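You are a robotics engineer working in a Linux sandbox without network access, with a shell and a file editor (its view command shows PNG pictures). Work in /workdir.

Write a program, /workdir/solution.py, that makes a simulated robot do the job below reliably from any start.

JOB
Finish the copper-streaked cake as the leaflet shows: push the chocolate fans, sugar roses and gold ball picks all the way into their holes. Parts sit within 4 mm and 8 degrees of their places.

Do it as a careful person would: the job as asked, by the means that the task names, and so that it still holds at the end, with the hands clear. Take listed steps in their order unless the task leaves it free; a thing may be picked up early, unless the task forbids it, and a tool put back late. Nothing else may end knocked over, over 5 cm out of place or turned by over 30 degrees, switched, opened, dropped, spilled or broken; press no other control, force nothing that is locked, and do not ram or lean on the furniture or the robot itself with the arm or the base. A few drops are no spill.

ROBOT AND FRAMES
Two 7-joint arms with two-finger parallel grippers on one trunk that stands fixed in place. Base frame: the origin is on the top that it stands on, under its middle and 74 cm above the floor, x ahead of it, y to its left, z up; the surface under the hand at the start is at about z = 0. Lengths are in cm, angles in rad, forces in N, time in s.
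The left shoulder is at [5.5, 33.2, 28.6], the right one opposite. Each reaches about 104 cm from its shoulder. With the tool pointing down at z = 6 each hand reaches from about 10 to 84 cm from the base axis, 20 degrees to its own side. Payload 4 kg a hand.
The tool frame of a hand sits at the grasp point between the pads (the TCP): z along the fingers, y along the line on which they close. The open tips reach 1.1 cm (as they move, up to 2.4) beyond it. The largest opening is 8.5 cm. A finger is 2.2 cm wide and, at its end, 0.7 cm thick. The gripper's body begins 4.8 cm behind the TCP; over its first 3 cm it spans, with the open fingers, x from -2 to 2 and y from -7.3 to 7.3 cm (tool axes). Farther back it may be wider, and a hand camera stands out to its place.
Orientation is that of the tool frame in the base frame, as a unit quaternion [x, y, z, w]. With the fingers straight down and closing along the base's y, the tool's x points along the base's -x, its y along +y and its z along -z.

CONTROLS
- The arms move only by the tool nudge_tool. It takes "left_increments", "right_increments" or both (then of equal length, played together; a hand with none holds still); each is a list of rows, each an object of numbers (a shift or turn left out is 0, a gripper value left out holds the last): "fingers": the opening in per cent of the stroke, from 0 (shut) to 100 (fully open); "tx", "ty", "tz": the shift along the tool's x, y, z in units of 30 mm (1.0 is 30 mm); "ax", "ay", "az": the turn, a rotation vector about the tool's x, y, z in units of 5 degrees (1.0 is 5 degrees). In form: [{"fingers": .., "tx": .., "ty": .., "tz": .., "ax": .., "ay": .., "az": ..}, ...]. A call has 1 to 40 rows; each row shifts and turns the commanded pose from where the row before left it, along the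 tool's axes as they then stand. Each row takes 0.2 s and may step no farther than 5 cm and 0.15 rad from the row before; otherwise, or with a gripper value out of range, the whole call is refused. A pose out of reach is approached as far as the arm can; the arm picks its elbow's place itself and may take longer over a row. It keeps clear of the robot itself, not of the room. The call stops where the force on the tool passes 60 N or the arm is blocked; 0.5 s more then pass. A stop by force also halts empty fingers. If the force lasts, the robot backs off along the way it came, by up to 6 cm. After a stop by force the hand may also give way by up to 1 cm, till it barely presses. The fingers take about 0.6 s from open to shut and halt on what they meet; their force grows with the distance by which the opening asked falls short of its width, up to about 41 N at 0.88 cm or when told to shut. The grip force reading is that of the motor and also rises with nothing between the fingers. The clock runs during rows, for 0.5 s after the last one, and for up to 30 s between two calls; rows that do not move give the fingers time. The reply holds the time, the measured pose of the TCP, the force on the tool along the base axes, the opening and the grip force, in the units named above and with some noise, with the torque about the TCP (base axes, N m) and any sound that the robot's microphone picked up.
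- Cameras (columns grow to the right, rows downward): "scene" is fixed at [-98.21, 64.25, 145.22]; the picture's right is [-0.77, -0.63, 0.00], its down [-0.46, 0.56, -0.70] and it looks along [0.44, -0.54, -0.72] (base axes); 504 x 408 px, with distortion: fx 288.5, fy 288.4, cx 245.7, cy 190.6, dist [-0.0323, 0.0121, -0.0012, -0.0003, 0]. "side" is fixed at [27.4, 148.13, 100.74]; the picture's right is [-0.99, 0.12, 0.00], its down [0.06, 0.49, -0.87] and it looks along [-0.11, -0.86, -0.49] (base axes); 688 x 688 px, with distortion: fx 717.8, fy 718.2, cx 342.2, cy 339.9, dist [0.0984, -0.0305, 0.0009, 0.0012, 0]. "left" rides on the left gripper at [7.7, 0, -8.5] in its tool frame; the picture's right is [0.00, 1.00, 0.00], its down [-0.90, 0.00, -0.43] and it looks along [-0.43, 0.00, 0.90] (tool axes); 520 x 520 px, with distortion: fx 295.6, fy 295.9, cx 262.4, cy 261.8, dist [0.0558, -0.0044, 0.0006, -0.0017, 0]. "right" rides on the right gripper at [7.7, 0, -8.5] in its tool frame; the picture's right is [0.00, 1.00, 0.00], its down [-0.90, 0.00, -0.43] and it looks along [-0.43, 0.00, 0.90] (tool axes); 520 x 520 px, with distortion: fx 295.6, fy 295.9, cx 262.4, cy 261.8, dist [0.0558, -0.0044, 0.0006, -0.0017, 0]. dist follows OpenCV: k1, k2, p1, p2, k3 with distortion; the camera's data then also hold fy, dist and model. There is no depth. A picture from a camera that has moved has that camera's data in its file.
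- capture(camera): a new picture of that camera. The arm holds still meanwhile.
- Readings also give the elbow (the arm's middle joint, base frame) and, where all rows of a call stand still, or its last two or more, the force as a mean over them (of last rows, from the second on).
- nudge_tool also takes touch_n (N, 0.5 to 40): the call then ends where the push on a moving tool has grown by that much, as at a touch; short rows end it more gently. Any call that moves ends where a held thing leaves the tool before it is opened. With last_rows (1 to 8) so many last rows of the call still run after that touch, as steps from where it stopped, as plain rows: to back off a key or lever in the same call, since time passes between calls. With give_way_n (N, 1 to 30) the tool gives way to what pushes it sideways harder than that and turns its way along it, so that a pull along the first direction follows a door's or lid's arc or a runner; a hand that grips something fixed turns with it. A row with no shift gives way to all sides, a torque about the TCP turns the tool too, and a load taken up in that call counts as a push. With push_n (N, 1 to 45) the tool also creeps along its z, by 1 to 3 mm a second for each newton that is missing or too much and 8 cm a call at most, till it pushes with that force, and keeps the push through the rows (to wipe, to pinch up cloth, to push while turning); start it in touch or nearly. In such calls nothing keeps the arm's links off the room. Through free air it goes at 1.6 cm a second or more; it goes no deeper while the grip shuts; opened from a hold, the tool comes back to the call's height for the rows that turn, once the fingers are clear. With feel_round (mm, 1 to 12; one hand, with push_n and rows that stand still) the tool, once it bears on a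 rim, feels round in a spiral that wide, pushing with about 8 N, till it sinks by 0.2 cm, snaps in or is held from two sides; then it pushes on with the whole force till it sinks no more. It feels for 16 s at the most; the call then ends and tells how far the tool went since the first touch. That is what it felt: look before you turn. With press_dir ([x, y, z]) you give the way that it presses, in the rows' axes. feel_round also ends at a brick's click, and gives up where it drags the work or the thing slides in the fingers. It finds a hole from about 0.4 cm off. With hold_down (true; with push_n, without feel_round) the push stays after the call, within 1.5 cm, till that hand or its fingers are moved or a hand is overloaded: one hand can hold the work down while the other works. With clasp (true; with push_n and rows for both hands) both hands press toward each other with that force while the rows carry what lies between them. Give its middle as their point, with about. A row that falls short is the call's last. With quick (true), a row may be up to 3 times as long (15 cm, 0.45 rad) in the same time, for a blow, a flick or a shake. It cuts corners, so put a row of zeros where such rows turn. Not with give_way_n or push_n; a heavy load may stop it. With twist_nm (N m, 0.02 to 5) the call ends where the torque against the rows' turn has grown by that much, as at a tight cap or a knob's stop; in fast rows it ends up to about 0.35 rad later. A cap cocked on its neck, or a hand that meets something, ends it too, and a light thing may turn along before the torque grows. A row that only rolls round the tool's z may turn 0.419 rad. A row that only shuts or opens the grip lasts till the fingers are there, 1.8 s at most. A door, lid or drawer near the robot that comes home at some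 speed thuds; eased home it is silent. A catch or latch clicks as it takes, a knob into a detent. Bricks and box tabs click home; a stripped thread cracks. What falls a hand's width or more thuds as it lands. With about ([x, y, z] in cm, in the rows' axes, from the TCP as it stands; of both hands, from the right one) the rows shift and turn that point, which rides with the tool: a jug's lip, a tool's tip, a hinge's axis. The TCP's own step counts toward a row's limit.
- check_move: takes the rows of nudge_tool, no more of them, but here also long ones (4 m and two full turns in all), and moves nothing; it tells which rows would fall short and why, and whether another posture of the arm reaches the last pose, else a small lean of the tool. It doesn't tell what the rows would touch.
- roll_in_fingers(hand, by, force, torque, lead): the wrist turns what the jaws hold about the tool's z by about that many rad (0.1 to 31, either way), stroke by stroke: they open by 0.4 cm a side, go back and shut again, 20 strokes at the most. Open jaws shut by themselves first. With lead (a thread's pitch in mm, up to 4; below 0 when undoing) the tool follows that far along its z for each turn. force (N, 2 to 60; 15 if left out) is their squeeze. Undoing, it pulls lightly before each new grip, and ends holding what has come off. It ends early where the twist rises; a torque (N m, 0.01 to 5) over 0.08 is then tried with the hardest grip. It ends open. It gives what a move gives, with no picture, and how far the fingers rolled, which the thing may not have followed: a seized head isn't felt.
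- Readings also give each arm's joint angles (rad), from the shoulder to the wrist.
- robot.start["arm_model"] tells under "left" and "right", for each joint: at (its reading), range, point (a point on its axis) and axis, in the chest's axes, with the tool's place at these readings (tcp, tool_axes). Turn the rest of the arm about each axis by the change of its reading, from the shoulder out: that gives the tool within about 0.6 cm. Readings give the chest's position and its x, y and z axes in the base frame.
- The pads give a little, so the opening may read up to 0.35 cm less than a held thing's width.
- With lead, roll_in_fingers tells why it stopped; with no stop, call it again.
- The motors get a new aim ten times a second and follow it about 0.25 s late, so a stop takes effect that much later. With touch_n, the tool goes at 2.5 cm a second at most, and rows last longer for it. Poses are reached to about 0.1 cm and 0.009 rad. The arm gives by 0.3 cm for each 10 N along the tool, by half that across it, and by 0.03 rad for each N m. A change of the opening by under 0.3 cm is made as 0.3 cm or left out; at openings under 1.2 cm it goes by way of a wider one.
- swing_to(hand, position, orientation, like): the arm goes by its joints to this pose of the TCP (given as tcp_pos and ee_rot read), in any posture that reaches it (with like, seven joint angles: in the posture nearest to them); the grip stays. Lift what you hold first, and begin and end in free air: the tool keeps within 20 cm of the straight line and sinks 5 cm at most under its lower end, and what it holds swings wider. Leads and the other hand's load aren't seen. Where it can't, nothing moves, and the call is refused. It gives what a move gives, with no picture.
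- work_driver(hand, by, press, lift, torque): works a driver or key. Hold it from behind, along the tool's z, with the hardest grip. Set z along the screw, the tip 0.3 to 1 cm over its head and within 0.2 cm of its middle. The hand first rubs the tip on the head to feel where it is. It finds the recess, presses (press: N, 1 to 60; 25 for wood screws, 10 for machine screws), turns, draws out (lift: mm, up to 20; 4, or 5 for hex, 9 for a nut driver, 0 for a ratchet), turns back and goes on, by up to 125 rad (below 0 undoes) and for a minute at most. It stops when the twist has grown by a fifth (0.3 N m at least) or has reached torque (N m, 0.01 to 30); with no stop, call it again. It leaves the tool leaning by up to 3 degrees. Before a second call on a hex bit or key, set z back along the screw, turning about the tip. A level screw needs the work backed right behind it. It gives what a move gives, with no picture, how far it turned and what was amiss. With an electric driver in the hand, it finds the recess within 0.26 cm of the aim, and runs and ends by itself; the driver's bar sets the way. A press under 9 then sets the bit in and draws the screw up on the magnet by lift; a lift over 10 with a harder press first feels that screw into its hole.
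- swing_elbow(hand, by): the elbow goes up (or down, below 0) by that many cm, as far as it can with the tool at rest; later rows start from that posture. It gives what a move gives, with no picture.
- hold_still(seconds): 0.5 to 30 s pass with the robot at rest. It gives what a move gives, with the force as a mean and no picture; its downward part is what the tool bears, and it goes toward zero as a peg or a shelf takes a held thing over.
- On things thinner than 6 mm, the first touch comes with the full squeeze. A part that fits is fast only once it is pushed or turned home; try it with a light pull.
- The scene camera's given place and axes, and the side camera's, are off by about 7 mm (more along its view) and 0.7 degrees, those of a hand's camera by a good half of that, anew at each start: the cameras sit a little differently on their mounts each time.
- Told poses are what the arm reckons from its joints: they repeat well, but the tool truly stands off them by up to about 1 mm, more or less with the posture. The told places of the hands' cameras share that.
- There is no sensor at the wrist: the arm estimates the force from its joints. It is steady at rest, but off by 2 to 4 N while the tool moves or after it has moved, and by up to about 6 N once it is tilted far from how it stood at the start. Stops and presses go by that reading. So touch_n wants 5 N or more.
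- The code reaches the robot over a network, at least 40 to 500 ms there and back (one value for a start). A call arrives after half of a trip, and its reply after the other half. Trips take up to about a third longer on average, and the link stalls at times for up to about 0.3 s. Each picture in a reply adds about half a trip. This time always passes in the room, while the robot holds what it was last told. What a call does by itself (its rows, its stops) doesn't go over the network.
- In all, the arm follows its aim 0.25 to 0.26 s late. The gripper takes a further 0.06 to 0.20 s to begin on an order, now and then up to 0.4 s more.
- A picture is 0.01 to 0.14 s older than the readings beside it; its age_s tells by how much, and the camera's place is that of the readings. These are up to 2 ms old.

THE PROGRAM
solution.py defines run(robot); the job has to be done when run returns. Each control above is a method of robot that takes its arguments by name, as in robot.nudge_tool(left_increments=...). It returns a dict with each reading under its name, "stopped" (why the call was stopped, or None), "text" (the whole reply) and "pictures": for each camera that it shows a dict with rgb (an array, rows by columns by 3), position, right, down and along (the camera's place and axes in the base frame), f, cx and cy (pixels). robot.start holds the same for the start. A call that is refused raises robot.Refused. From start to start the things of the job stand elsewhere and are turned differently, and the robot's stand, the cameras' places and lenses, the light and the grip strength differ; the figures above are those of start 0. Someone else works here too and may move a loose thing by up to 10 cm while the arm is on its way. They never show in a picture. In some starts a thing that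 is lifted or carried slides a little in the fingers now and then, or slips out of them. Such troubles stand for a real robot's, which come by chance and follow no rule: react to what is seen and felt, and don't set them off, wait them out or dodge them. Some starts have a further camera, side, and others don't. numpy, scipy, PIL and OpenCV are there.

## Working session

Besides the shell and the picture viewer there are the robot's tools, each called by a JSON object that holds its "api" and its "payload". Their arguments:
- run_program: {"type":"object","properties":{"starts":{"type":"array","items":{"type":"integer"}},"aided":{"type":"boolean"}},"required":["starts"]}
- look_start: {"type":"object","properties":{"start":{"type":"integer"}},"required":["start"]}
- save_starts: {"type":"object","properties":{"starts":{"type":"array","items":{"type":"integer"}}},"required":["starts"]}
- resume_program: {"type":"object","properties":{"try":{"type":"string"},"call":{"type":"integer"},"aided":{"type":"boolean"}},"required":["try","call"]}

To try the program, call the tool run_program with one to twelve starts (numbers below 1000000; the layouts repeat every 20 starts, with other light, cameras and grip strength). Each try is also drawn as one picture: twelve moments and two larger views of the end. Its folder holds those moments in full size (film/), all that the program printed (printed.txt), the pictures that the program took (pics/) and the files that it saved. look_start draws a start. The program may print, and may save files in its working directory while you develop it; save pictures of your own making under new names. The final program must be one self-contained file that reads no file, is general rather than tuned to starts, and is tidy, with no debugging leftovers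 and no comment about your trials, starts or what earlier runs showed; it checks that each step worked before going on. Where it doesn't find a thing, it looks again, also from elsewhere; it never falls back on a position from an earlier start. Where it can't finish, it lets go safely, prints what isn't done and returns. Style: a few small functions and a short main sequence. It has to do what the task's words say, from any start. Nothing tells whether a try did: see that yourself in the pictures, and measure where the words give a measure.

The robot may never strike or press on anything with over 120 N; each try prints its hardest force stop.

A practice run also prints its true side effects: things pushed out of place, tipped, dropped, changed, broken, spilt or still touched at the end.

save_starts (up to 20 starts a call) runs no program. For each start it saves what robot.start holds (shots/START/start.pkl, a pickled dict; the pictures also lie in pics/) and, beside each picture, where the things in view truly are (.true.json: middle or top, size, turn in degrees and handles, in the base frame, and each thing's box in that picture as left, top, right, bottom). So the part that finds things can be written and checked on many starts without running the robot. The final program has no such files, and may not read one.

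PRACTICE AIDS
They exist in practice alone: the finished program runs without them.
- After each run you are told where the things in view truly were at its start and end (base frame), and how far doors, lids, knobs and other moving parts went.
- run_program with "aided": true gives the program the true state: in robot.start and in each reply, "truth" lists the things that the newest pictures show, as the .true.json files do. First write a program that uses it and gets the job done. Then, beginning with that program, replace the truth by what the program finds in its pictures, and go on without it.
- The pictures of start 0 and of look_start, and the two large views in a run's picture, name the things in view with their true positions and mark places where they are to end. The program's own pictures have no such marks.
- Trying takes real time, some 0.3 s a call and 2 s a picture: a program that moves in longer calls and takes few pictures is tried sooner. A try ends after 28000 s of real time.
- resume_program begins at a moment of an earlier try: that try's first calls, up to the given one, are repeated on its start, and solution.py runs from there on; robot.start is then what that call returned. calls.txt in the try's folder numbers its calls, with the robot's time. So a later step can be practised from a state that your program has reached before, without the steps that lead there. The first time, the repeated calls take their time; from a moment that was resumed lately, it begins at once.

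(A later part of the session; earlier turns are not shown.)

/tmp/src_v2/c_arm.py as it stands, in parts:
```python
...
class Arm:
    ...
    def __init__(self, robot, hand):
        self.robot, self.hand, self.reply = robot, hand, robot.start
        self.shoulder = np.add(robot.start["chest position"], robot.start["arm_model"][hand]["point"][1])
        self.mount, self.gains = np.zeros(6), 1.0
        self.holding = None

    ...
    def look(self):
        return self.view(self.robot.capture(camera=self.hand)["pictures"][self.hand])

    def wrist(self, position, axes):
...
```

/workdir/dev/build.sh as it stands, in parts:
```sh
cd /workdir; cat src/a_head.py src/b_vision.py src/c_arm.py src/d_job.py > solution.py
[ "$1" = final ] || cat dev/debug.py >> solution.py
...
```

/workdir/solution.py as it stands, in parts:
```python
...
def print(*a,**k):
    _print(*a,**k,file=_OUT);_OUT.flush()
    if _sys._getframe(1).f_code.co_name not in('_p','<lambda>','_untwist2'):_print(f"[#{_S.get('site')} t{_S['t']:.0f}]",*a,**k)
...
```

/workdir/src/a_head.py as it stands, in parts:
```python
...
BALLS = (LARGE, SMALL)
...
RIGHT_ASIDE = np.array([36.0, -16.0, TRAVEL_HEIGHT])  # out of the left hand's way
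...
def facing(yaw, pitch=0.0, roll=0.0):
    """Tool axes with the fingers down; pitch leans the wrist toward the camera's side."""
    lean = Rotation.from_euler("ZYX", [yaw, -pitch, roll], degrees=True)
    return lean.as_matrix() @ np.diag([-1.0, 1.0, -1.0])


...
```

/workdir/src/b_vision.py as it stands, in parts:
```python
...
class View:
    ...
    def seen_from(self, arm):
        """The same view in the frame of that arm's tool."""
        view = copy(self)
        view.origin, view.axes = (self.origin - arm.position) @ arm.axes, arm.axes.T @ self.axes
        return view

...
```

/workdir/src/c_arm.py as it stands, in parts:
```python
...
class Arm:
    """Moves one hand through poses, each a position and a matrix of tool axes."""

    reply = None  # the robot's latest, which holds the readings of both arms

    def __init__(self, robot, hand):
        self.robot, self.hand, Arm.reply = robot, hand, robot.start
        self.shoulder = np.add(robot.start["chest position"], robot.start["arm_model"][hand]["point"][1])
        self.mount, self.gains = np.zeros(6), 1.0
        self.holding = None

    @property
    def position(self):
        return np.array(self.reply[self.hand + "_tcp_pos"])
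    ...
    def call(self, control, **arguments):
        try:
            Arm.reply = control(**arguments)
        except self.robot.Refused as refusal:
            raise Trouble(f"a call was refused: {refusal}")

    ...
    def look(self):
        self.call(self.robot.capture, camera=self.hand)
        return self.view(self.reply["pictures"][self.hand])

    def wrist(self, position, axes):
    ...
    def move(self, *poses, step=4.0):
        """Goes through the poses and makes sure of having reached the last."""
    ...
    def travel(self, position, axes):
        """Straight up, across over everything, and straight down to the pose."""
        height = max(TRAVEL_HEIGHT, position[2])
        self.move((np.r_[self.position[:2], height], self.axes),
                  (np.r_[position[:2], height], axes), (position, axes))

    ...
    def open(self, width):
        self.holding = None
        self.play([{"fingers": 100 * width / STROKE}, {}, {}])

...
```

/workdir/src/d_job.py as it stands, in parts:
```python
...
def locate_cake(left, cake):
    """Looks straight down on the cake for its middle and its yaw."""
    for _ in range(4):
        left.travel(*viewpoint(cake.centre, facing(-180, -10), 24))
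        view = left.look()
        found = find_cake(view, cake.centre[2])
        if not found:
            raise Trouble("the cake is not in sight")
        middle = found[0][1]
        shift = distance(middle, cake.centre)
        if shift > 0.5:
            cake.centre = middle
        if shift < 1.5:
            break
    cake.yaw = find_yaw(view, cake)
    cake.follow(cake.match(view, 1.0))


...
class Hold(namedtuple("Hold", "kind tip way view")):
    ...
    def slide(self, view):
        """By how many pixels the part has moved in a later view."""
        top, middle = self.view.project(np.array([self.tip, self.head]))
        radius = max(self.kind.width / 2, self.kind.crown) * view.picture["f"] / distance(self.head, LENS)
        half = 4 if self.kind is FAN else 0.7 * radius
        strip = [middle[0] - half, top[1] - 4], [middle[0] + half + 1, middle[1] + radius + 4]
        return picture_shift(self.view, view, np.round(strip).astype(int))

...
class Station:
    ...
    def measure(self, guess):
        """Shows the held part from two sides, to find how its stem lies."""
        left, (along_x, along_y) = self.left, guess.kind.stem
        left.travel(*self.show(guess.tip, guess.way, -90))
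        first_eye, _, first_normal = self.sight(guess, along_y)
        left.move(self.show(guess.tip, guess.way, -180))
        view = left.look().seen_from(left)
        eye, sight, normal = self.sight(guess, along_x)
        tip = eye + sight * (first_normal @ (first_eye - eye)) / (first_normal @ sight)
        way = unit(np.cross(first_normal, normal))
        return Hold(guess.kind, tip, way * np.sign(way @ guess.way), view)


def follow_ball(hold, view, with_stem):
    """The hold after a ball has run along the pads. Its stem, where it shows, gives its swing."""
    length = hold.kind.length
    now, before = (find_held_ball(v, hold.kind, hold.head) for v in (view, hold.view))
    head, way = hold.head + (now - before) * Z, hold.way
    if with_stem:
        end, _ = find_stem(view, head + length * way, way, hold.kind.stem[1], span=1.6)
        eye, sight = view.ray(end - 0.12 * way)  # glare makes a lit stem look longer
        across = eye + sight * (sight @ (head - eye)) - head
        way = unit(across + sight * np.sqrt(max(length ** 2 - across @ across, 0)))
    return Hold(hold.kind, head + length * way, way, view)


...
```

{"api": "run_program", "payload": {"starts": [14,16,17], "aided": true}}

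```text
start 14: the program ran to its end; ended at 10 s after 3 calls; force stops 0; side effects: none; picture: runs/017_start14/film.png
truly, at the start (base frame, cm): copper-streaked cake middle [29.2, 30.0, 10.4], turned -90.0 degrees; copper chocolate fan middle [24.1, 7.0, 5.3], turned -90.0 degrees; copper chocolate fan middle [24.1, -2.0, 5.3], turned -90.0 degrees; large gold ball pick middle [23.9, 65.1, 4.3], turned -90.0 degrees; large gold ball pick middle [24.0, 58.1, 4.3], turned -90.0 degrees; white sugar rose middle [18.4, 9.5, 3.9], turned -90.0 degrees; pink sugar rose middle [18.6, 2.6, 3.9], turned -90.0 degrees; pink sugar rose middle [18.6, -4.4, 3.9], turned -90.0 degrees; small gold ball pick middle [23.9, 51.0, 3.7], turned -90.0 degrees; small gold ball pick middle [18.5, 49.1, 3.7], turned -90.0 degrees; small gold ball pick middle [18.5, 54.9, 3.7], turned -90.0 degrees; small gold ball pick middle [18.5, 60.7, 3.7], turned -90.0 degrees; small gold ball pick middle [18.5, 66.5, 3.7], turned -90.0 degrees; cake topper leaflet middle [60.1, -6.6, 13.3], turned -88.0 degrees; low turntable platter middle [29.2, 30.0, 3.7], turned to -0.0 degrees (shut 0.0, open 360.0); cake topper board middle [31.7, 30.0, 1.7], turned -90.0 degrees
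truly, at the end (base frame, cm): copper-streaked cake middle [29.2, 30.0, 10.4], turned -90.0 degrees; copper chocolate fan middle [24.1, 7.0, 5.3], turned -90.0 degrees; copper chocolate fan middle [24.1, -2.0, 5.3], turned -90.0 degrees; large gold ball pick middle [23.9, 65.1, 4.3], turned -90.0 degrees; large gold ball pick middle [24.0, 58.1, 4.3], turned -90.0 degrees; white sugar rose middle [18.4, 9.5, 3.9], turned -90.0 degrees; pink sugar rose middle [18.6, 2.6, 3.9], turned -90.0 degrees; pink sugar rose middle [18.6, -4.4, 3.9], turned -90.0 degrees; small gold ball pick middle [23.9, 51.0, 3.7], turned -90.0 degrees; small gold ball pick middle [18.5, 49.1, 3.7], turned -90.0 degrees; small gold ball pick middle [18.5, 54.9, 3.7], turned -90.0 degrees; small gold ball pick middle [18.5, 60.7, 3.7], turned -90.0 degrees; small gold ball pick middle [18.5, 66.5, 3.7], turned -90.0 degrees; cake topper leaflet middle [60.1, -6.6, 13.3], turned -88.0 degrees; low turntable platter middle [29.2, 30.0, 3.7], turned to -0.0 degrees (shut 0.0, open 360.0); cake topper board middle [31.7, 30.0, 1.7], turned -90.0 degrees
truly, parts that move: low turntable platter turns from 0 (shut) to 360 (open) degrees: -0 at the start, -0 to -0 on the way, -0 at the end
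Traceback (most recent call last):
  File "solution.py", line 1062, in run
    try:_run(robot)
        ~~~~^^^^^^^
  File "solution.py", line 982, in run
    cake, station, stock = prepare(left, right)
                           ~~~~~~~^^^^^^^^^^^^^
  File "solution.py", line 956, in prepare
    pictures = scan(left, reach)
  File "solution.py", line 603, in scan
    pictures.append(left.look().picture)
                    ~~~~~~~~~^^
  File "solution.py", line 1003, in _look2
    _LOG.append(dict(fn=_sys._getframe(1).f_code.co_name,hand=self.hand,pic=v.picture,mount=np.array(self.mount),gains=self.gains,t=_S['t'],p0=p0,p=L.position,R=L.axes,site=_S.get('site'),truth=_S['truth'],cake=(_S['cake'].centre.copy(),_S['cake'].yaw) if 'cake' in _S else None));return v
                                                                                                                                                    ^^^^^^^^^^
  File "solution.py", line 374, in position
    return np.array(self.reply[self.hand + "_tcp_pos"])
                    ~~~~~~~~~~^^^^^^^^^^^^^^^^^^^^^^^^
KeyError: 'left_tcp_pos'

start 16: the program ran to its end; ended at 10 s after 3 calls; force stops 0; side effects: none; picture: runs/017_start16/film.png
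truly, at the start (base frame, cm): copper-streaked cake middle [29.2, 30.0, 10.4], turned -90.0 degrees; copper chocolate fan middle [24.1, 7.0, 5.3], turned -90.0 degrees; copper chocolate fan middle [24.1, -2.0, 5.3], turned -90.0 degrees; large gold ball pick middle [23.9, 65.1, 4.3], turned -90.0 degrees; large gold ball pick middle [24.0, 58.1, 4.3], turned -90.0 degrees; white sugar rose middle [18.4, 9.5, 3.9], turned -90.0 degrees; pink sugar rose middle [18.6, 2.6, 3.9], turned -90.0 degrees; pink sugar rose middle [18.6, -4.4, 3.9], turned -90.0 degrees; small gold ball pick middle [23.9, 51.0, 3.7], turned -90.0 degrees; small gold ball pick middle [18.5, 49.1, 3.7], turned -90.0 degrees; small gold ball pick middle [18.5, 54.9, 3.7], turned -90.0 degrees; small gold ball pick middle [18.5, 60.7, 3.7], turned -90.0 degrees; small gold ball pick middle [18.5, 66.5, 3.7], turned -90.0 degrees; cake topper leaflet middle [61.2, -4.7, 13.3], turned -90.0 degrees; low turntable platter middle [29.2, 30.0, 3.7], turned to -0.0 degrees (shut 0.0, open 360.0); cake topper board middle [31.7, 30.0, 1.7], turned -90.0 degrees
truly, at the end (base frame, cm): copper-streaked cake middle [29.2, 30.0, 10.4], turned -90.0 degrees; copper chocolate fan middle [24.1, 7.0, 5.3], turned -90.0 degrees; copper chocolate fan middle [24.1, -2.0, 5.3], turned -90.0 degrees; large gold ball pick middle [23.9, 65.1, 4.3], turned -90.0 degrees; large gold ball pick middle [24.0, 58.1, 4.3], turned -90.0 degrees; white sugar rose middle [18.4, 9.5, 3.9], turned -90.0 degrees; pink sugar rose middle [18.6, 2.6, 3.9], turned -90.0 degrees; pink sugar rose middle [18.6, -4.4, 3.9], turned -90.0 degrees; small gold ball pick middle [23.9, 51.0, 3.7], turned -90.0 degrees; small gold ball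 pick middle [18.5, 49.1, 3.7], turned -90.0 degrees; small gold ball pick middle [18.5, 54.9, 3.7], turned -90.0 degrees; small gold ball pick middle [18.5, 60.7, 3.7], turned -90.0 degrees; small gold ball pick middle [18.5, 66.5, 3.7], turned -90.0 degrees; cake topper leaflet middle [61.2, -4.7, 13.3], turned -90.0 degrees; low turntable platter middle [29.2, 30.0, 3.7], turned to -0.0 degrees (shut 0.0, open 360.0); cake topper board middle [31.7, 30.0, 1.7], turned -90.0 degrees
truly, parts that move: low turntable platter turns from 0 (shut) to 360 (open) degrees: -0 at the start, -0 to -0 on the way, -0 at the end
Traceback (most recent call last):
  File "solution.py", line 1062, in run
    try:_run(robot)
        ~~~~^^^^^^^
  File "solution.py", line 982, in run
    cake, station, stock = prepare(left, right)
                           ~~~~~~~^^^^^^^^^^^^^
  File "solution.py", line 956, in prepare
    pictures = scan(left, reach)
  File "solution.py", line 603, in scan
    pictures.append(left.look().picture)
                    ~~~~~~~~~^^
  File "solution.py", line 1003, in _look2
    _LOG.append(dict(fn=_sys._getframe(1).f_code.co_name,hand=self.hand,pic=v.picture,mount=np.array(self.mount),gains=self.gains,t=_S['t'],p0=p0,p=L.position,R=L.axes,site=_S.get('site'),truth=_S['truth'],cake=(_S['cake'].centre.copy(),_S['cake'].yaw) if 'cake' in _S else None));return v
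                                                                                                                                                    ^^^^^^^^^^
  File "solution.py", line 374, in position
    return np.array(self.reply[self.hand + "_tcp_pos"])
                    ~~~~~~~~~~^^^^^^^^^^^^^^^^^^^^^^^^
KeyError: 'left_tcp_pos'

start 17: the program ran to its end; ended at 10 s after 3 calls; force stops 0; side effects: none; picture: runs/017_start17/film.png
truly, at the start (base frame, cm): copper-streaked cake middle [29.2, 30.0, 10.4], turned -90.0 degrees; copper chocolate fan middle [24.1, 7.0, 5.3], turned -90.0 degrees; copper chocolate fan middle [24.1, -2.0, 5.3], turned -90.0 degrees; large gold ball pick middle [23.9, 65.1, 4.3], turned -90.0 degrees; large gold ball pick middle [24.0, 58.1, 4.3], turned -90.0 degrees; white sugar rose middle [18.4, 9.5, 3.9], turned -90.0 degrees; pink sugar rose middle [18.6, 2.6, 3.9], turned -90.0 degrees; pink sugar rose middle [18.6, -4.4, 3.9], turned -90.0 degrees; small gold ball pick middle [23.9, 51.0, 3.7], turned -90.0 degrees; small gold ball pick middle [18.5, 49.1, 3.7], turned -90.0 degrees; small gold ball pick middle [18.5, 54.9, 3.7], turned -90.0 degrees; small gold ball pick middle [18.5, 60.7, 3.7], turned -90.0 degrees; small gold ball pick middle [18.5, 66.5, 3.7], turned -90.0 degrees; cake topper leaflet middle [60.1, -6.4, 13.3], turned -91.0 degrees; low turntable platter middle [29.2, 30.0, 3.7], turned to -0.0 degrees (shut 0.0, open 360.0); cake topper board middle [31.7, 30.0, 1.7], turned -90.0 degrees
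truly, at the end (base frame, cm): copper-streaked cake middle [29.2, 30.0, 10.4], turned -90.0 degrees; copper chocolate fan middle [24.1, 7.0, 5.3], turned -90.0 degrees; copper chocolate fan middle [24.1, -2.0, 5.3], turned -90.0 degrees; large gold ball pick middle [23.9, 65.1, 4.3], turned -90.0 degrees; large gold ball pick middle [24.0, 58.1, 4.3], turned -90.0 degrees; white sugar rose middle [18.4, 9.5, 3.9], turned -90.0 degrees; pink sugar rose middle [18.6, 2.6, 3.9], turned -90.0 degrees; pink sugar rose middle [18.6, -4.4, 3.9], turned -90.0 degrees; small gold ball pick middle [23.9, 51.0, 3.7], turned -90.0 degrees; small gold ball pick middle [18.5, 49.1, 3.7], turned -90.0 degrees; small gold ball pick middle [18.5, 54.9, 3.7], turned -90.0 degrees; small gold ball pick middle [18.5, 60.7, 3.7], turned -90.0 degrees; small gold ball pick middle [18.5, 66.5, 3.7], turned -90.0 degrees; cake topper leaflet middle [60.1, -6.4, 13.3], turned -91.0 degrees; low turntable platter middle [29.2, 30.0, 3.7], turned to -0.0 degrees (shut 0.0, open 360.0); cake topper board middle [31.7, 30.0, 1.7], turned -90.0 degrees
truly, parts that move: low turntable platter turns from 0 (shut) to 360 (open) degrees: -0 at the start, -0 to -0 on the way, -0 at the end
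Traceback (most recent call last):
  File "solution.py", line 1062, in run
    try:_run(robot)
        ~~~~^^^^^^^
  File "solution.py", line 982, in run
    cake, station, stock = prepare(left, right)
                           ~~~~~~~^^^^^^^^^^^^^
  File "solution.py", line 956, in prepare
    pictures = scan(left, reach)
  File "solution.py", line 603, in scan
    pictures.append(left.look().picture)
                    ~~~~~~~~~^^
  File "solution.py", line 1003, in _look2
    _LOG.append(dict(fn=_sys._getframe(1).f_code.co_name,hand=self.hand,pic=v.picture,mount=np.array(self.mount),gains=self.gains,t=_S['t'],p0=p0,p=L.position,R=L.axes,site=_S.get('site'),truth=_S['truth'],cake=(_S['cake'].centre.copy(),_S['cake'].yaw) if 'cake' in _S else None));return v
                                                                                                                                                    ^^^^^^^^^^
  File "solution.py", line 374, in position
    return np.array(self.reply[self.hand + "_tcp_pos"])
                    ~~~~~~~~~~^^^^^^^^^^^^^^^^^^^^^^^^
KeyError: 'left_tcp_pos'
```

```bash
cd /workdir; cat src/a_head.py src/b_vision.py src/c_arm.py > solution.py; cat >> solution.py <<'E'
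def run(robot):
    np.set_printoptions(precision=2,suppress=True,linewidth=170)
    L=Arm(robot,'left');R=Arm(robot,'right');R.travel(RIGHT_ASIDE,facing(-90))
    L.travel(np.array([30,50,25.]),facing(-180))
    for i,(p,yaw,step) in enumerate([((30,40,27),-90,4),((30,40,27),-180,4),((25,50,22),-130,4),((25,50,21),-130,.35),((25,50,20.6),-130,.35),((25,50,20.3),-130,.35),((35,55,20),-200,4),((35.5,55,19),-200,.35)]):
        p=np.array(p,float);L.move((p,facing(yaw)),step=step);o=[L.position-p];t=L.reply['time']
        r=robot.capture(camera='left');pic=r['pictures']['left'];c=(pic['position']-L.position)@L.axes
        for k in range(3):
            Arm.reply=robot.hold_still(seconds=0.5);o.append(L.position-p)
            if k==0: pic2=robot.capture(camera='left')['pictures']['left'];c2=(pic2['position']-L.position)@L.axes
        print(step,*o,'cam',c,c2)
    print(r.keys(),r['text'][:200])
E
```

```text
(no output)
```

{"api": "run_program", "payload": {"starts": [14], "aided": true}}

```text
start 14: the program ran to its end; ended at 59 s after 50 calls; force stops 0; side effects: none; picture: runs/018_start14/film.png
truly, at the start (base frame, cm): copper-streaked cake middle [29.2, 30.0, 10.4], turned -90.0 degrees; copper chocolate fan middle [24.1, 7.0, 5.3], turned -90.0 degrees; copper chocolate fan middle [24.1, -2.0, 5.3], turned -90.0 degrees; large gold ball pick middle [23.9, 65.1, 4.3], turned -90.0 degrees; large gold ball pick middle [24.0, 58.1, 4.3], turned -90.0 degrees; white sugar rose middle [18.4, 9.5, 3.9], turned -90.0 degrees; pink sugar rose middle [18.6, 2.6, 3.9], turned -90.0 degrees; pink sugar rose middle [18.6, -4.4, 3.9], turned -90.0 degrees; small gold ball pick middle [23.9, 51.0, 3.7], turned -90.0 degrees; small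 gold ball pick middle [18.5, 49.1, 3.7], turned -90.0 degrees; small gold ball pick middle [18.5, 54.9, 3.7], turned -90.0 degrees; small gold ball pick middle [18.5, 60.7, 3.7], turned -90.0 degrees; small gold ball pick middle [18.5, 66.5, 3.7], turned -90.0 degrees; cake topper leaflet middle [60.1, -6.6, 13.3], turned -88.0 degrees; low turntable platter middle [29.2, 30.0, 3.7], turned to -0.0 degrees (shut 0.0, open 360.0); cake topper board middle [31.7, 30.0, 1.7], turned -90.0 degrees
truly, at the end (base frame, cm): copper-streaked cake middle [29.2, 30.0, 10.4], turned -90.0 degrees; copper chocolate fan middle [24.1, 7.0, 5.3], turned -90.0 degrees; copper chocolate fan middle [24.1, -2.0, 5.3], turned -90.0 degrees; large gold ball pick middle [23.9, 65.1, 4.3], turned -90.0 degrees; large gold ball pick middle [24.0, 58.1, 4.3], turned -90.0 degrees; white sugar rose middle [18.4, 9.5, 3.9], turned -90.0 degrees; pink sugar rose middle [18.6, 2.6, 3.9], turned -90.0 degrees; pink sugar rose middle [18.6, -4.4, 3.9], turned -90.0 degrees; small gold ball pick middle [23.9, 51.0, 3.7], turned -90.0 degrees; small gold ball pick middle [18.5, 49.1, 3.7], turned -90.0 degrees; small gold ball pick middle [18.5, 54.9, 3.7], turned -90.0 degrees; small gold ball pick middle [18.5, 60.7, 3.7], turned -90.0 degrees; small gold ball pick middle [18.5, 66.5, 3.7], turned -90.0 degrees; low turntable platter middle [29.2, 30.0, 3.7], turned to -0.0 degrees (shut 0.0, open 360.0); cake topper board middle [31.7, 30.0, 1.7], turned -90.0 degrees; cake topper leaflet middle [60.1, -6.6, 13.3], turned -88.0 degrees
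truly, parts that move: low turntable platter turns from 0 (shut) to 360 (open) degrees: -0 at the start, -0 to -0 on the way, -0 at the end
4 [-0.03 -0.07  0.02] [-0.03 -0.05  0.02] [-0.03 -0.05  0.02] [-0.03 -0.05  0.02] cam [ 7.74  0.03 -8.47] [ 7.73 -0.01 -8.47]
4 [-0.04  0.02 -0.02] [-0.04  0.02 -0.02] [-0.04  0.02 -0.02] [-0.04  0.02 -0.02] cam [ 7.68 -0.04 -8.48] [ 7.68 -0.02 -8.48]
4 [0.04 0.05 0.02] [0.03 0.01 0.02] [0.03 0.01 0.02] [0.03 0.01 0.02] cam [ 7.67 -0.   -8.45] [ 7.7  -0.01 -8.46]
0.35 [ 0.07 -0.02 -0.02] [ 0.07 -0.01  0.01] [ 0.07 -0.01  0.01] [ 0.07 -0.01  0.01] cam [ 7.74 -0.04 -8.48] [ 7.75 -0.02 -8.46]
0.35 [ 0.   -0.01 -0.02] [ 0.   -0.02 -0.02] [-0.01 -0.02 -0.02] [-0.01 -0.02 -0.02] cam [ 7.71 -0.03 -8.48] [ 7.73 -0.04 -8.49]
0.35 [-0.04  0.   -0.01] [-0.02 -0.01  0.01] [-0.02 -0.01  0.01] [-0.02 -0.01  0.01] cam [ 7.75 -0.   -8.47] [ 7.74 -0.01 -8.46]
4 [ 0.01  0.   -0.03] [ 0.02  0.02 -0.01] [ 0.02  0.02 -0.01] [ 0.02  0.02 -0.01] cam [ 7.69 -0.05 -8.49] [ 7.68 -0.03 -8.46]
0.35 [-0.03  0.04 -0.01] [-0.02  0.05  0.02] [-0.02  0.05  0.01] [-0.02  0.05  0.01] cam [ 7.71 -0.04 -8.46] [ 7.68 -0.05 -8.46]
dict_keys(['stopped', 'text', 'taken', 'truth', 'pictures']) taken
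```

```bash
cd /workdir; python - <<'E'
s=open('src/c_arm.py').read()
s=s.replace('''    reply = None  # the robot's latest, which holds the readings of both arms

''','').replace("self.robot, self.hand, Arm.reply =","self.robot, self.hand, self.reply =").replace("Arm.reply = control","self.reply = control")
s=s.replace('''        self.call(self.robot.capture, camera=self.hand)
        return self.view(self.reply["pictures"][self.hand])
''','''        return self.view(self.robot.capture(camera=self.hand)["pictures"][self.hand])
''')
open('src/c_arm.py','w').write(s)
s=open('src/d_job.py').read()
s=s.replace('''def follow_ball(hold, view, with_stem):
    """The hold after a ball has run along the pads. Its stem, where it shows, gives its swing."""
    length = hold.kind.length
''','''def follow_ball(hold, picture, with_stem):
    """The hold after a ball has run along the pads. Its stem, where it shows, gives its swing."""
    length, view = hold.kind.length, copy(hold.view)
    view.picture = picture
''')
s=s.replace('''        view = left.look().seen_from(left)
        if site.kind in BALLS and hold.slide(view) > 0.8:
            hold = follow_ball(hold, view, with_stem''','''        view = left.look()
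        if site.kind in BALLS and hold.slide(view) > 0.8:
            hold = follow_ball(hold, view.picture, with_stem''')
open('src/d_job.py','w').write(s)
E
sh dev/build.sh
```

```text
1064 solution.py
```

{"api": "run_program", "payload": {"starts": [14,16,17], "aided": true}}

```text
start 14: the program ran to its end; ended at 736 s after 507 calls; force stops 0; side effects: none; picture: runs/019_start14/film.png
truly, at the start (base frame, cm): copper-streaked cake middle [29.2, 30.0, 10.4], turned -90.0 degrees; copper chocolate fan middle [24.1, 7.0, 5.3], turned -90.0 degrees; copper chocolate fan middle [24.1, -2.0, 5.3], turned -90.0 degrees; large gold ball pick middle [23.9, 65.1, 4.3], turned -90.0 degrees; large gold ball pick middle [24.0, 58.1, 4.3], turned -90.0 degrees; white sugar rose middle [18.4, 9.5, 3.9], turned -90.0 degrees; pink sugar rose middle [18.6, 2.6, 3.9], turned -90.0 degrees; pink sugar rose middle [18.6, -4.4, 3.9], turned -90.0 degrees; small gold ball pick middle [23.9, 51.0, 3.7], turned -90.0 degrees; small gold ball pick middle [18.5, 49.1, 3.7], turned -90.0 degrees; small gold ball pick middle [18.5, 54.9, 3.7], turned -90.0 degrees; small gold ball pick middle [18.5, 60.7, 3.7], turned -90.0 degrees; small gold ball pick middle [18.5, 66.5, 3.7], turned -90.0 degrees; cake topper leaflet middle [60.1, -6.6, 13.3], turned -88.0 degrees; low turntable platter middle [29.2, 30.0, 3.7], turned to -0.0 degrees (shut 0.0, open 360.0); cake topper board middle [31.7, 30.0, 1.7], turned -90.0 degrees
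truly, at the end (base frame, cm): copper-streaked cake middle [29.2, 30.0, 10.4], turned -89.0 degrees; copper chocolate fan middle [35.0, 26.8, 17.8], turned -118.0 degrees; copper chocolate fan middle [34.9, 33.4, 17.8], turned -61.0 degrees; large gold ball pick middle [30.2, 36.8, 16.8], turned -88.0 degrees; large gold ball pick middle [30.4, 27.7, 16.8], turned -91.0 degrees; white sugar rose middle [30.1, 32.3, 16.4], turned -83.0 degrees; pink sugar rose middle [29.9, 23.1, 16.4], turned -80.0 degrees; pink sugar rose middle [25.3, 35.7, 16.4], turned -78.0 degrees; small gold ball pick middle [21.7, 32.4, 16.2], turned -89.0 degrees; small gold ball pick middle [20.2, 25.8, 12.2], turned -63.0 degrees; small gold ball pick middle [19.8, 33.6, 9.8], turned -109.0 degrees; small gold ball pick middle [25.3, 24.5, 16.2], turned -86.0 degrees; small gold ball pick middle [25.4, 30.7, 16.2], turned -88.0 degrees; low turntable platter middle [29.2, 30.0, 3.7], turned to 1.0 degrees (shut 0.0, open 360.0); cake topper board middle [31.7, 30.0, 1.7], turned -90.0 degrees; cake topper leaflet middle [60.1, -6.6, 13.3], turned -88.0 degrees
truly, parts that move: low turntable platter turns from 0 (shut) to 360 (open) degrees: -0 at the start, -79.3 to 2.3 on the way, 1 at the end
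[#0 t89] chocolate fan: the part has slid in the fingers; trying again
[#1 t157] chocolate fan: the part has slid in the fingers; trying again
[#6 t405] pink rose: the stem meets resistance; trying again

start 16: the program ran to its end; ended at 641 s after 478 calls; force stops 0; side effects: none; picture: runs/019_start16/film.png
truly, at the start (base frame, cm): copper-streaked cake middle [29.2, 30.0, 10.4], turned -90.0 degrees; copper chocolate fan middle [24.1, 7.0, 5.3], turned -90.0 degrees; copper chocolate fan middle [24.1, -2.0, 5.3], turned -90.0 degrees; large gold ball pick middle [23.9, 65.1, 4.3], turned -90.0 degrees; large gold ball pick middle [24.0, 58.1, 4.3], turned -90.0 degrees; white sugar rose middle [18.4, 9.5, 3.9], turned -90.0 degrees; pink sugar rose middle [18.6, 2.6, 3.9], turned -90.0 degrees; pink sugar rose middle [18.6, -4.4, 3.9], turned -90.0 degrees; small gold ball pick middle [23.9, 51.0, 3.7], turned -90.0 degrees; small gold ball pick middle [18.5, 49.1, 3.7], turned -90.0 degrees; small gold ball pick middle [18.5, 54.9, 3.7], turned -90.0 degrees; small gold ball pick middle [18.5, 60.7, 3.7], turned -90.0 degrees; small gold ball pick middle [18.5, 66.5, 3.7], turned -90.0 degrees; cake topper leaflet middle [61.2, -4.7, 13.3], turned -90.0 degrees; low turntable platter middle [29.2, 30.0, 3.7], turned to -0.0 degrees (shut 0.0, open 360.0); cake topper board middle [31.7, 30.0, 1.7], turned -90.0 degrees
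truly, at the end (base frame, cm): copper-streaked cake middle [29.2, 30.0, 10.4], turned -90.0 degrees; copper chocolate fan middle [35.0, 26.7, 17.8], turned -118.0 degrees; copper chocolate fan middle [35.0, 33.3, 17.8], turned -63.0 degrees; large gold ball pick middle [30.3, 36.9, 16.8], turned -91.0 degrees; large gold ball pick middle [30.4, 27.8, 16.8], turned -93.0 degrees; white sugar rose middle [30.2, 32.3, 16.4], turned -93.0 degrees; pink sugar rose middle [29.8, 23.1, 16.4], turned -93.0 degrees; pink sugar rose middle [25.3, 35.8, 16.4], turned -93.0 degrees; small gold ball pick middle [21.8, 32.6, 16.2], turned -93.0 degrees; small gold ball pick middle [20.0, 25.9, 12.2], turned -64.0 degrees; small gold ball pick middle [25.2, 24.6, 16.2], turned -93.0 degrees; small gold ball pick middle [25.4, 30.8, 16.2], turned -94.0 degrees; low turntable platter middle [29.2, 30.0, 3.7], turned to 0.1 degrees (shut 0.0, open 360.0); cake topper board middle [31.7, 30.0, 1.7], turned -90.0 degrees; cake topper leaflet middle [61.2, -4.7, 13.3], turned -90.0 degrees
truly, parts that move: low turntable platter turns from 0 (shut) to 360 (open) degrees: -0 at the start, -76.6 to 4.5 on the way, 0.1 at the end

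start 17: the program ran to its end; ended at 757 s after 541 calls; force stops 0; side effects: none; picture: runs/019_start17/film.png
truly, at the start (base frame, cm): copper-streaked cake middle [29.2, 30.0, 10.4], turned -90.0 degrees; copper chocolate fan middle [24.1, 7.0, 5.3], turned -90.0 degrees; copper chocolate fan middle [24.1, -2.0, 5.3], turned -90.0 degrees; large gold ball pick middle [23.9, 65.1, 4.3], turned -90.0 degrees; large gold ball pick middle [24.0, 58.1, 4.3], turned -90.0 degrees; white sugar rose middle [18.4, 9.5, 3.9], turned -90.0 degrees; pink sugar rose middle [18.6, 2.6, 3.9], turned -90.0 degrees; pink sugar rose middle [18.6, -4.4, 3.9], turned -90.0 degrees; small gold ball pick middle [23.9, 51.0, 3.7], turned -90.0 degrees; small gold ball pick middle [18.5, 49.1, 3.7], turned -90.0 degrees; small gold ball pick middle [18.5, 54.9, 3.7], turned -90.0 degrees; small gold ball pick middle [18.5, 60.7, 3.7], turned -90.0 degrees; small gold ball pick middle [18.5, 66.5, 3.7], turned -90.0 degrees; cake topper leaflet middle [60.1, -6.4, 13.3], turned -91.0 degrees; low turntable platter middle [29.2, 30.0, 3.7], turned to -0.0 degrees (shut 0.0, open 360.0); cake topper board middle [31.7, 30.0, 1.7], turned -90.0 degrees
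truly, at the end (base frame, cm): copper-streaked cake middle [29.2, 30.0, 10.4], turned -90.0 degrees; copper chocolate fan middle [35.1, 26.7, 17.8], turned -118.0 degrees; copper chocolate fan middle [35.0, 33.3, 17.8], turned -62.0 degrees; large gold ball pick middle [30.4, 36.8, 16.8], turned -89.0 degrees; large gold ball pick middle [30.5, 27.7, 16.8], turned -91.0 degrees; white sugar rose middle [30.3, 32.3, 16.4], turned -78.0 degrees; pink sugar rose middle [29.9, 23.1, 16.4], turned -89.0 degrees; pink sugar rose middle [25.4, 35.8, 16.4], turned -79.0 degrees; small gold ball pick middle [21.8, 32.5, 16.2], turned -91.0 degrees; small gold ball pick middle [20.2, 25.9, 12.2], turned -65.0 degrees; small gold ball pick middle [19.9, 33.7, 9.8], turned -110.0 degrees; small gold ball pick middle [25.3, 24.5, 16.2], turned -90.0 degrees; small gold ball pick middle [25.5, 30.8, 16.2], turned -91.0 degrees; low turntable platter middle [29.2, 30.0, 3.7], turned to 0.4 degrees (shut 0.0, open 360.0); cake topper board middle [31.7, 30.0, 1.7], turned -90.0 degrees; cake topper leaflet middle [60.1, -6.4, 13.3], turned -91.0 degrees
truly, parts that move: low turntable platter turns from 0 (shut) to 360 (open) degrees: -0 at the start, -77.6 to 0.9 on the way, 0.4 at the end
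[#1 t128] chocolate fan: the part has slid in the fingers; trying again
[#1 t147] chocolate fan: the part has slid in the fingers; trying again
[#1 t165] chocolate fan: the part has slid in the fingers; trying again
[#1 t184] chocolate fan: the part has slid in the fingers; trying again
[#2 t251] large ball pick: the part has slid in the fingers; trying again
[#4 t349] white rose: the part has slid in the fingers; trying again
[#4 t362] white rose: the part has slid in the fingers; trying again
```

```bash
cd /workdir/runs; for s in 14 16 17; do echo "=== $s"; cat 019_start$s/trace.txt | grep -v ^stock | cut -c1-700; done
```

```text
=== 14
cake [28.86 29.97 16.5 ] 0.0
station [0.18 0.06 0.01] [0.96 1.   1.08]
cal [ 0.08 -0.39  0.15 -0.47 -0.3   0.22] [29.17 30.02 16.52] -0.15 [0.94 1.   1.08]
#0 t58 | tip [ 0.58 -0.01  1.06] tilt [0.3 0.7] N 27.2 hole [-0.03  0.    0.  ] yaw -0.1 <4.0> chocolate fan: the part has slid in the fingers; trying again
| tip [ 0.48 -0.01  1.28] tilt [ 0.6 -0.2] N 27.3 hole [ 0.01 -0.01  0.  ] yaw -0.2 <0.1> <0.1> 0.5 1.7 0.4 <0.3> 0.0 0.2 0.4 0.9 0.9 <0.3> off 0.05 [35.0, 33.3, 17.8] 0 
#1 t121 | tip [ 0.06 -0.04  0.45] tilt [ 0.8 -0.3] N 26.7 hole [0.01 0.   0.  ] yaw -0.1 <0.4> <5.0> <4.7> chocolate fan: the part has slid in the fingers; trying again
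| tip [ 0.08 -0.03  0.66] tilt [ 0.5 -0.7] N 26.9 hole [ 0.04  0.03 -0.  ] yaw -0.1 <0.1> <0.0> 1.5 1.1 0.1 <0.2> -0.2 -0.5 0.0 0.3 1.0 <0.2> off 0.11 [35.0, 26.8, 17.8] 0 
#2 t191 | tip [-0.01  0.3   0.03] tilt [-3.5 -1.1] N 9.0 hole [ 0.01 -0.03  0.  ] yaw 0.8 <0.1> <0.1> <0.0> 0.7 0.2 0.0 <0.0> 1.4 1.1 0.1 0.5 -0.1 <0.1> off 0.08 [30.3, 36.8, 16.8] 2 
#3 t236 | tip [-0.08  0.37 -0.03] tilt [-4.3 -1.7] N 7.9 hole [ 0.01 -0.02  0.  ] yaw 0.3 <0.2> <0.2> <0.1> 1.3 0.7 1.4 <0.3> 1.5 2.0 1.1 0.5 0.8 <5.3> off 0.04 [30.4, 27.7, 16.8] 1 
#4 t278 | tip [-0.33 -0.04 -0.03] tilt [0.5 0.1] N 16.7 hole [ 0.01 -0.01  0.  ] yaw 1.3 <0.3> <0.2> 0.6 0.5 1.1 <0.2> 1.3 0.9 0.5 0.0 0.9 <0.2> off 0.16 [30.1, 32.3, 16.4] 2 
#5 t322 | tip [-0.44  0.03  0.01] tilt [ 0.3 -0.7] N 16.0 hole [-0.  0.  0.] yaw 1.6 <0.0> <0.0> 0.0 -0.6 0.3 <0.0> 0.5 1.0 0.5 1.1 1.9 <0.1> off 0.21 [25.2, 35.7, 16.4] 2 
#6 t366 | tip [-0.53 -0.06 -0.1 ] tilt [ 1.9 -4.6] N 13.5 hole [ 0.02  0.02 -0.  ] yaw 1.7 <0.4> <0.4> 0.6 1.8 2.4 <0.8> 2.9 0.9 4.3 8.6 pink rose: the stem meets resistance; trying again
| tip [-0.81 -0.33 -0.3 ] tilt [ 5.5 -8.9] N 12.7 hole [-0.01  0.    0.  ] yaw -0.3 <0.1> <0.1> 1.5 2.3 1.6 <0.0> 1.1 0.6 2.1 1.3 2.8 <0.1> off 0.17 [29.7, 23.1, 16.4] 2 
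#7 t434 | tip [-0.14  0.06  0.05] tilt [-0.9 -2.1] N 8.5 hole [-0.02 -0.    0.  ] yaw -1.0 <0.2> <0.2> <0.1> 0.2 -0.3 0.2 <0.3> 0.3 1.1 0.0 0.6 0.9 <0.1> off 0.07 [25.4, 30.9, 16.2] 1 
#8 t479 | tip [ 0.02  0.32 -0.04] tilt [-4.1 -0. ] N 10.4 hole [-0.  0.  0.] yaw -1.4 <0.3> <0.3> <0.0> 0.0 0.2 0.4 <0.2> 0.9 0.6 1.0 0.2 0.5 <0.5> off 0.09 [25.0, 24.7, 16.2] 1 
#9 t522 | tip [ 0.24  0.06 -0.3 ] tilt [-0.1  1.8] N 8.4 hole [ 0.  0. -0.] yaw -1.8 <2.6> FOLLOW [ 0.    0.   -0.13] tilt [0. 0.] <0.0> <0.1> 0.7 1.0 0.4 <0.2> 0.1 0.2 -0.1 0.2 0.8 <0.0> off 0.04 [21.9, 32.9, 16.2] 2 
cake [29.17 30.02 16.52] -2.8
cake [29.17 30.02 16.52] -77.8
#10 t584 | tip [-0.03  0.16 -0.29] tilt [-2.  -0.7] N 9.9 UNTWIST [-0.14  0.96 -1.15  1.74  0.48  0.82 -0.99] -> [-1.41  0.04 -0.32  1.87  0.01  1.24  1.09] 12.7 None hole [0.01 0.04 0.04] yaw -78.0 <0.1> <0.1> <0.3> 1.5 2.1 1.6 <0.3> 1.4 2.0 1.8 2.7 1.9 <0.6> off 0.16 [31.0, 39.9, 9.8] 92 
#11 t650 | tip [-0.09  0.2  -0.05] tilt [-1.5 -2.2] N 8.3 UNTWIST [-0.08  0.86 -0.98  1.76  0.26  0.76 -0.8 ] -> [-1.39  0.03 -0.31  1.87  0.01  1.24  1.08] 12.8 None hole [ 0.02 -0.03  0.01] yaw -78.4 <0.6> <0.6> <0.1> 0.2 -0.0 0.0 <0.2> -0.3 0.6 1.2 1.5 0.1 <0.7> off 0.16 [23.5, 38.1, 12.2] 92 
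cake [29.17 30.02 16.52] -79.4
cake [29.17 30.02 16.52] 1.6
=== 16
cake [29.48 30.13 16.5 ] -0.1
station [0.3  0.01 0.01] [0.99 1.   1.03]
cal [ 0.15  0.18 -0.64 -0.45 -0.1  -0.18] [29.19 30.05 16.51] -0.1 [0.99 1.   1.03]
#0 t56 | tip [ 0.1   0.01 -0.06] tilt [ 0.1 -0.1] N 33.0 hole [-0.02 -0.02  0.  ] yaw 0.1 <0.4> <0.2> 0.1 0.2 0.4 <0.3> 1.1 0.7 1.4 1.3 0.6 <0.4> off 0.10 [35.0, 33.4, 17.8] 0 
#1 t98 | tip [ 0.13 -0.01 -0.14] tilt [ 0.6 -0.5] N 32.2 hole [-0.03  0.   -0.  ] yaw 0.9 <0.3> <0.3> 0.7 1.2 1.7 <0.2> 1.7 0.9 0.5 0.1 0.1 <0.4> off 0.08 [35.1, 26.9, 17.8] 0 
#2 t140 | tip [ 0.06  0.19 -0.22] tilt [-1.6  0.2] N 9.5 hole [ 0.02 -0.03 -0.  ] yaw 2.0 <0.1> <0.1> <0.0> 0.0 -0.1 1.4 <0.0> 0.7 1.2 2.2 1.6 2.2 <0.2> off 0.07 [30.2, 36.9, 16.8] 2 
#3 t182 | tip [-0.07  0.32 -0.05] tilt [-4.1 -1.5] N 10.7 hole [-0.   -0.03  0.  ] yaw 2.3 <0.2> <0.2> <0.1> 0.7 0.7 0.6 <0.2> 1.4 1.2 1.2 0.0 1.3 <0.3> off 0.04 [30.5, 27.8, 16.8] 2 
#4 t222 | tip [-0.27 -0.02 -0.06] tilt [0.7 0.7] N 21.7 hole [0.04 0.04 0.  ] yaw 2.8 <0.3> <0.3> 0.4 -0.8 -0.6 <0.3> -0.5 0.2 1.2 -0.1 1.4 <0.2> off 0.35 [30.0, 32.3, 16.4] 0 
#5 t263 | tip [-0.39  0.09 -0.1 ] tilt [-1.2 -2.2] N 20.9 hole [ 0.01 -0.01  0.  ] yaw 3.6 <0.0> <0.1> 1.3 0.4 1.1 <0.0> 0.8 3.5 1.8 1.3 2.3 <0.2> off 0.23 [25.0, 35.6, 16.4] 2 
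#6 t304 | tip [-0.5   0.06 -0.12] tilt [-0.5 -2.1] N 20.1 hole [0.05 0.03 0.  ] yaw 3.6 <0.3> <0.3> 0.9 1.6 0.8 <0.3> 0.7 0.4 0.1 0.5 2.1 <0.3> off 0.37 [30.2, 23.2, 16.4] 0 
#7 t343 | tip [-0.17  0.13 -0.13] tilt [-1.5 -1.3] N 10.0 hole [0.03 0.01 0.  ] yaw 3.8 <0.1> <0.1> <0.2> 1.2 1.2 0.5 <0.1> 0.8 -0.3 0.0 -0.5 1.3 <0.0> off 0.10 [25.4, 30.6, 16.2] 0 
#8 t384 | tip [ 0.04  0.12 -0.16] tilt [-1.5  1. ] N 9.5 hole [ 0.05  0.01 -0.  ] yaw 3.5 <0.1> <0.1> <0.1> 1.0 1.4 0.3 <0.0> 0.3 0.0 0.7 0.9 1.3 <0.1> off 0.09 [25.5, 24.4, 16.2] 1 
#9 t424 | tip [ 0.16 -0.03 -0.06] tilt [0.8 1.4] N 10.3 hole [ 0.01 -0.   -0.  ] yaw 3.0 <0.0> <0.0> <0.1> 0.7 0.6 1.3 <0.1> 0.9 0.3 0.4 0.4 1.4 <0.1> off 0.07 [21.7, 32.3, 16.2] 2 
cake [29.19 30.05 16.51] 2.0
cake [29.19 30.05 16.51] -77.0
#10 t483 | tip [-0.14  0.19 -0.14] tilt [-2.9 -1.1] N 11.1 UNTWIST [ 2.94 -0.94  2.    1.77  0.45  0.82 -0.93] -> [ 0.38 -0.03  1.48  1.91  0.03  1.24  1.09] 14.2 None hole [-0.01 -0.1  -0.02] yaw -76.3 <7.5> FOLLOW [-0.23 -0.34 -0.53] tilt [ 5.2 -3.7] <0.0> <0.0> 1.4 0.6 -0.1 <0.1> 1.2 0.1 -0.1 1.0 1.1 <0.2> off 0.32 [30.6, 40.2, 9.8] 92 PUSH off 0.24 [30.6, 40.1, 9.8] 92 PUSH off 0.16 [30.6, 40.0, 9.8] 92 
#11 t565 | tip [-0.19  0.07 -0.18] tilt [-0.4 -0.6] N 10.7 UNTWIST [ 0.24  0.67 -0.38  1.75 -0.38  0.81 -0.22] -> [-0.65  0.01  0.47  1.9  -0.01  1.24  1.12] 7.9 None hole [-0.01  0.01  0.05] yaw -76.1 <1.0> FOLLOW [-0.13 -0.   -0.08] tilt [ 0.  -2.1] <0.0> <0.0> 0.8 1.7 2.4 <0.1> 2.9 2.7 2.5 2.5 3.1 <0.2> off 0.08 [23.0, 38.0, 12.2] 92 
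cake [29.19 30.05 16.51] -76.1
cake [29.19 30.05 16.51] -0.1
=== 17
cake [29.71 30.08 16.5 ] -0.2
station [0.05 0.08 0.02] [1.02 1.   1.03]
cal [ 0.    0.57  0.29  0.31  0.5  -0.2 ] [29.29 29.95 16.5 ] 0.22 [1.04 1.   1.03]
#0 t56 | tip [ 0.15  0.03 -0.02] tilt [-0.3  0.2] N 30.8 hole [-0.01 -0.01  0.  ] yaw 0.1 <0.2> <0.2> 0.5 0.1 0.2 <0.2> -0.2 1.6 1.7 1.3 1.6 <0.1> off 0.07 [35.0, 33.3, 17.8] 0 
#1 t99 | tip [ 0.1   0.   -0.04] tilt [-0.2  0.7] N 31.1 hole [-0.02 -0.05 -0.  ] yaw 0.5 <6.1> chocolate fan: the part has slid in the fingers; trying again
| tip [0.03 0.02 0.35] tilt [-0.1  0.3] N 30.9 hole [ 0.02 -0.04 -0.  ] yaw 0.5 <4.3> chocolate fan: the part has slid in the fingers; trying again
| tip [0.11 0.01 0.56] tilt [-0.   0.8] N 30.7 hole [-0.01  0.01 -0.  ] yaw 0.5 <2.8> chocolate fan: the part has slid in the fingers; trying again
| tip [0.01 0.03 0.82] tilt [-0.2  0.1] N 30.8 hole [ 0.01 -0.01  0.  ] yaw 0.4 <13.3> chocolate fan: the part has slid in the fingers; trying again
| tip [0.27 0.02 1.46] tilt [-0.2  1.3] N 30.4 hole [-0.02 -0.03  0.  ] yaw 0.5 <0.1> <0.1> 1.9 0.4 0.4 <0.2> 0.7 0.0 1.2 0.5 0.2 <0.1> off 0.05 [35.0, 26.7, 17.8] 0 
#2 t216 | tip [-0.04  0.31 -0.09] tilt [-3.9 -0.4] N 7.0 hole [ 0.03  0.   -0.  ] yaw 0.4 <13.2> FOLLOW [ 0.    0.   -0.72] tilt [0. 0.] <0.0> <0.1> 4.8 2.8 3.6 <2.8> large ball pick: the part has slid in the fingers; trying again
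| tip [-0.16  0.22 -0.88] tilt [-3.1 -1.2] N 7.7 hole [ 0.01  0.02 -0.  ] yaw 0.2 <0.2> <0.2> <0.1> -0.4 -0.3 0.3 <0.2> -0.1 -0.2 -0.2 0.3 1.3 <0.0> off 0.03 [30.4, 36.8, 16.8] 1 
#3 t280 | tip [-0.15  0.28 -0.04] tilt [-3.2 -1.8] N 7.7 hole [-0.01  0.01  0.  ] yaw -0.1 <6.3> FOLLOW [ 0.    0.   -0.37] tilt [0. 0.] <0.0> <0.1> 0.5 0.9 0.6 <0.1> 1.3 0.3 0.5 0.1 0.0 <0.0> off 0.17 [30.5, 27.8, 16.8] 2 
#4 t320 | tip [-0.28 -0.11  0.08] tilt [1.9 2.2] N 16.4 hole [0.02 0.01 0.  ] yaw 0.6 <0.9> white rose: the part has slid in the fingers; trying again
| tip [-0.32 -0.22  0.06] tilt [3.2 2.2] N 15.5 hole [ 0.04 -0.    0.  ] yaw 0.6 <9.0> white rose: the part has slid in the fingers; trying again
| tip [-0.49 -0.46 -0.76] tilt [6.5 3. ] N 13.8 hole [ 0.02 -0.01 -0.  ] yaw 0.9 <0.2> <0.0> 0.1 0.3 0.2 <0.3> 0.1 0.1 0.3 0.4 5.8 <0.3> off 0.21 [30.2, 32.3, 16.4] 0 
#5 t389 | tip [-0.41  0.16 -0.12] tilt [-2.2 -0.9] N 15.0 hole [ 0.02  0.03 -0.  ] yaw -0.1 <0.1> <0.0> 0.2 0.9 0.9 <0.0> 1.4 1.9 0.6 1.1 1.9 <0.1> off 0.31 [25.5, 35.8, 16.4] 1 
#6 t434 | tip [-0.41 -0.01 -0.01] tilt [ 0.5 -2.3] N 16.3 hole [-0.01  0.01 -0.  ] yaw 0.1 <0.0> <0.2> 1.3 0.7 1.3 <0.1> 1.2 0.9 0.9 0.8 0.6 <0.5> off 0.30 [29.9, 23.1, 16.4] 0 
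#7 t474 | tip [-0.11 -0.    0.01] tilt [ 0.3 -2.3] N 8.2 hole [ 0.01 -0.01  0.  ] yaw 0.4 <2.1> FOLLOW [ 0.   0.  -0.2] tilt [0. 0.] <0.0> <3.7> <3.5> FOLLOW [ 0.    0.   -0.22] tilt [0. 0.] <0.0> <0.1> 1.0 0.9 1.1 <0.1> 0.7 1.1 2.1 1.9 1.6 <0.1> off 0.10 [25.4, 30.7, 16.2] 2 
#8 t520 | tip [ 0.12  0.07 -0.6 ] tilt [-0.9  2.1] N 7.0 hole [-0.01  0.03  0.  ] yaw 0.7 <0.2> <0.2> <0.3> 0.9 0.7 0.6 <0.1> 1.2 1.7 3.9 1.9 2.3 <1.0> off 0.06 [25.2, 24.6, 16.2] 1 
#9 t560 | tip [ 0.08 -0.11 -0.04] tilt [1.7 2. ] N 9.2 hole [ 0.02 -0.01  0.  ] yaw -0.1 <0.2> <0.2> <0.6> 1.4 0.9 0.4 <0.2> 0.6 1.2 0.4 -0.3 -0.3 <0.8> off 0.07 [21.9, 32.6, 16.2] 2 
cake [29.29 29.95 16.5 ] -0.1
cake [29.29 29.95 16.5 ] -77.1
#10 t618 | tip [-0.05  0.14 -0.05] tilt [-1.8 -0.8] N 9.1 UNTWIST [-0.07  0.87 -0.96  1.72  0.24  0.79 -0.76] -> [-1.24  0.03 -0.15  1.88  0.01  1.24  1.09] 11.8 None hole [0.01 0.06 0.02] yaw -76.9 <0.1> <0.1> <0.3> -2.3 -1.9 -1.7 <0.2> -1.5 -1.7 -1.4 -1.5 -1.5 <0.2> off 0.17 [30.8, 39.9, 9.8] 92 
#11 t680 | tip [0.02 0.04 0.  ] tilt [-0.3 -0.5] N 9.7 UNTWIST [-0.03  0.82 -0.86  1.73  0.12  0.77 -0.66] -> [-1.22  0.03 -0.12  1.88 -0.    1.23  1.1 ] 8.8 None hole [ 0.05 -0.06 -0.01] yaw -77.4 <1.4> FOLLOW [-0.06 -0.1  -0.16] tilt [ 1.5 -1. ] <0.0> <0.1> -4.1 -4.4 -4.4 <0.2> -4.4 -4.1 -4.7 -5.2 -4.6 <0.3> off 0.11 [23.4, 38.0, 12.2] 92 
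cake [29.29 29.95 16.5 ] -77.4
cake [29.29 29.95 16.5 ] 0.6
```

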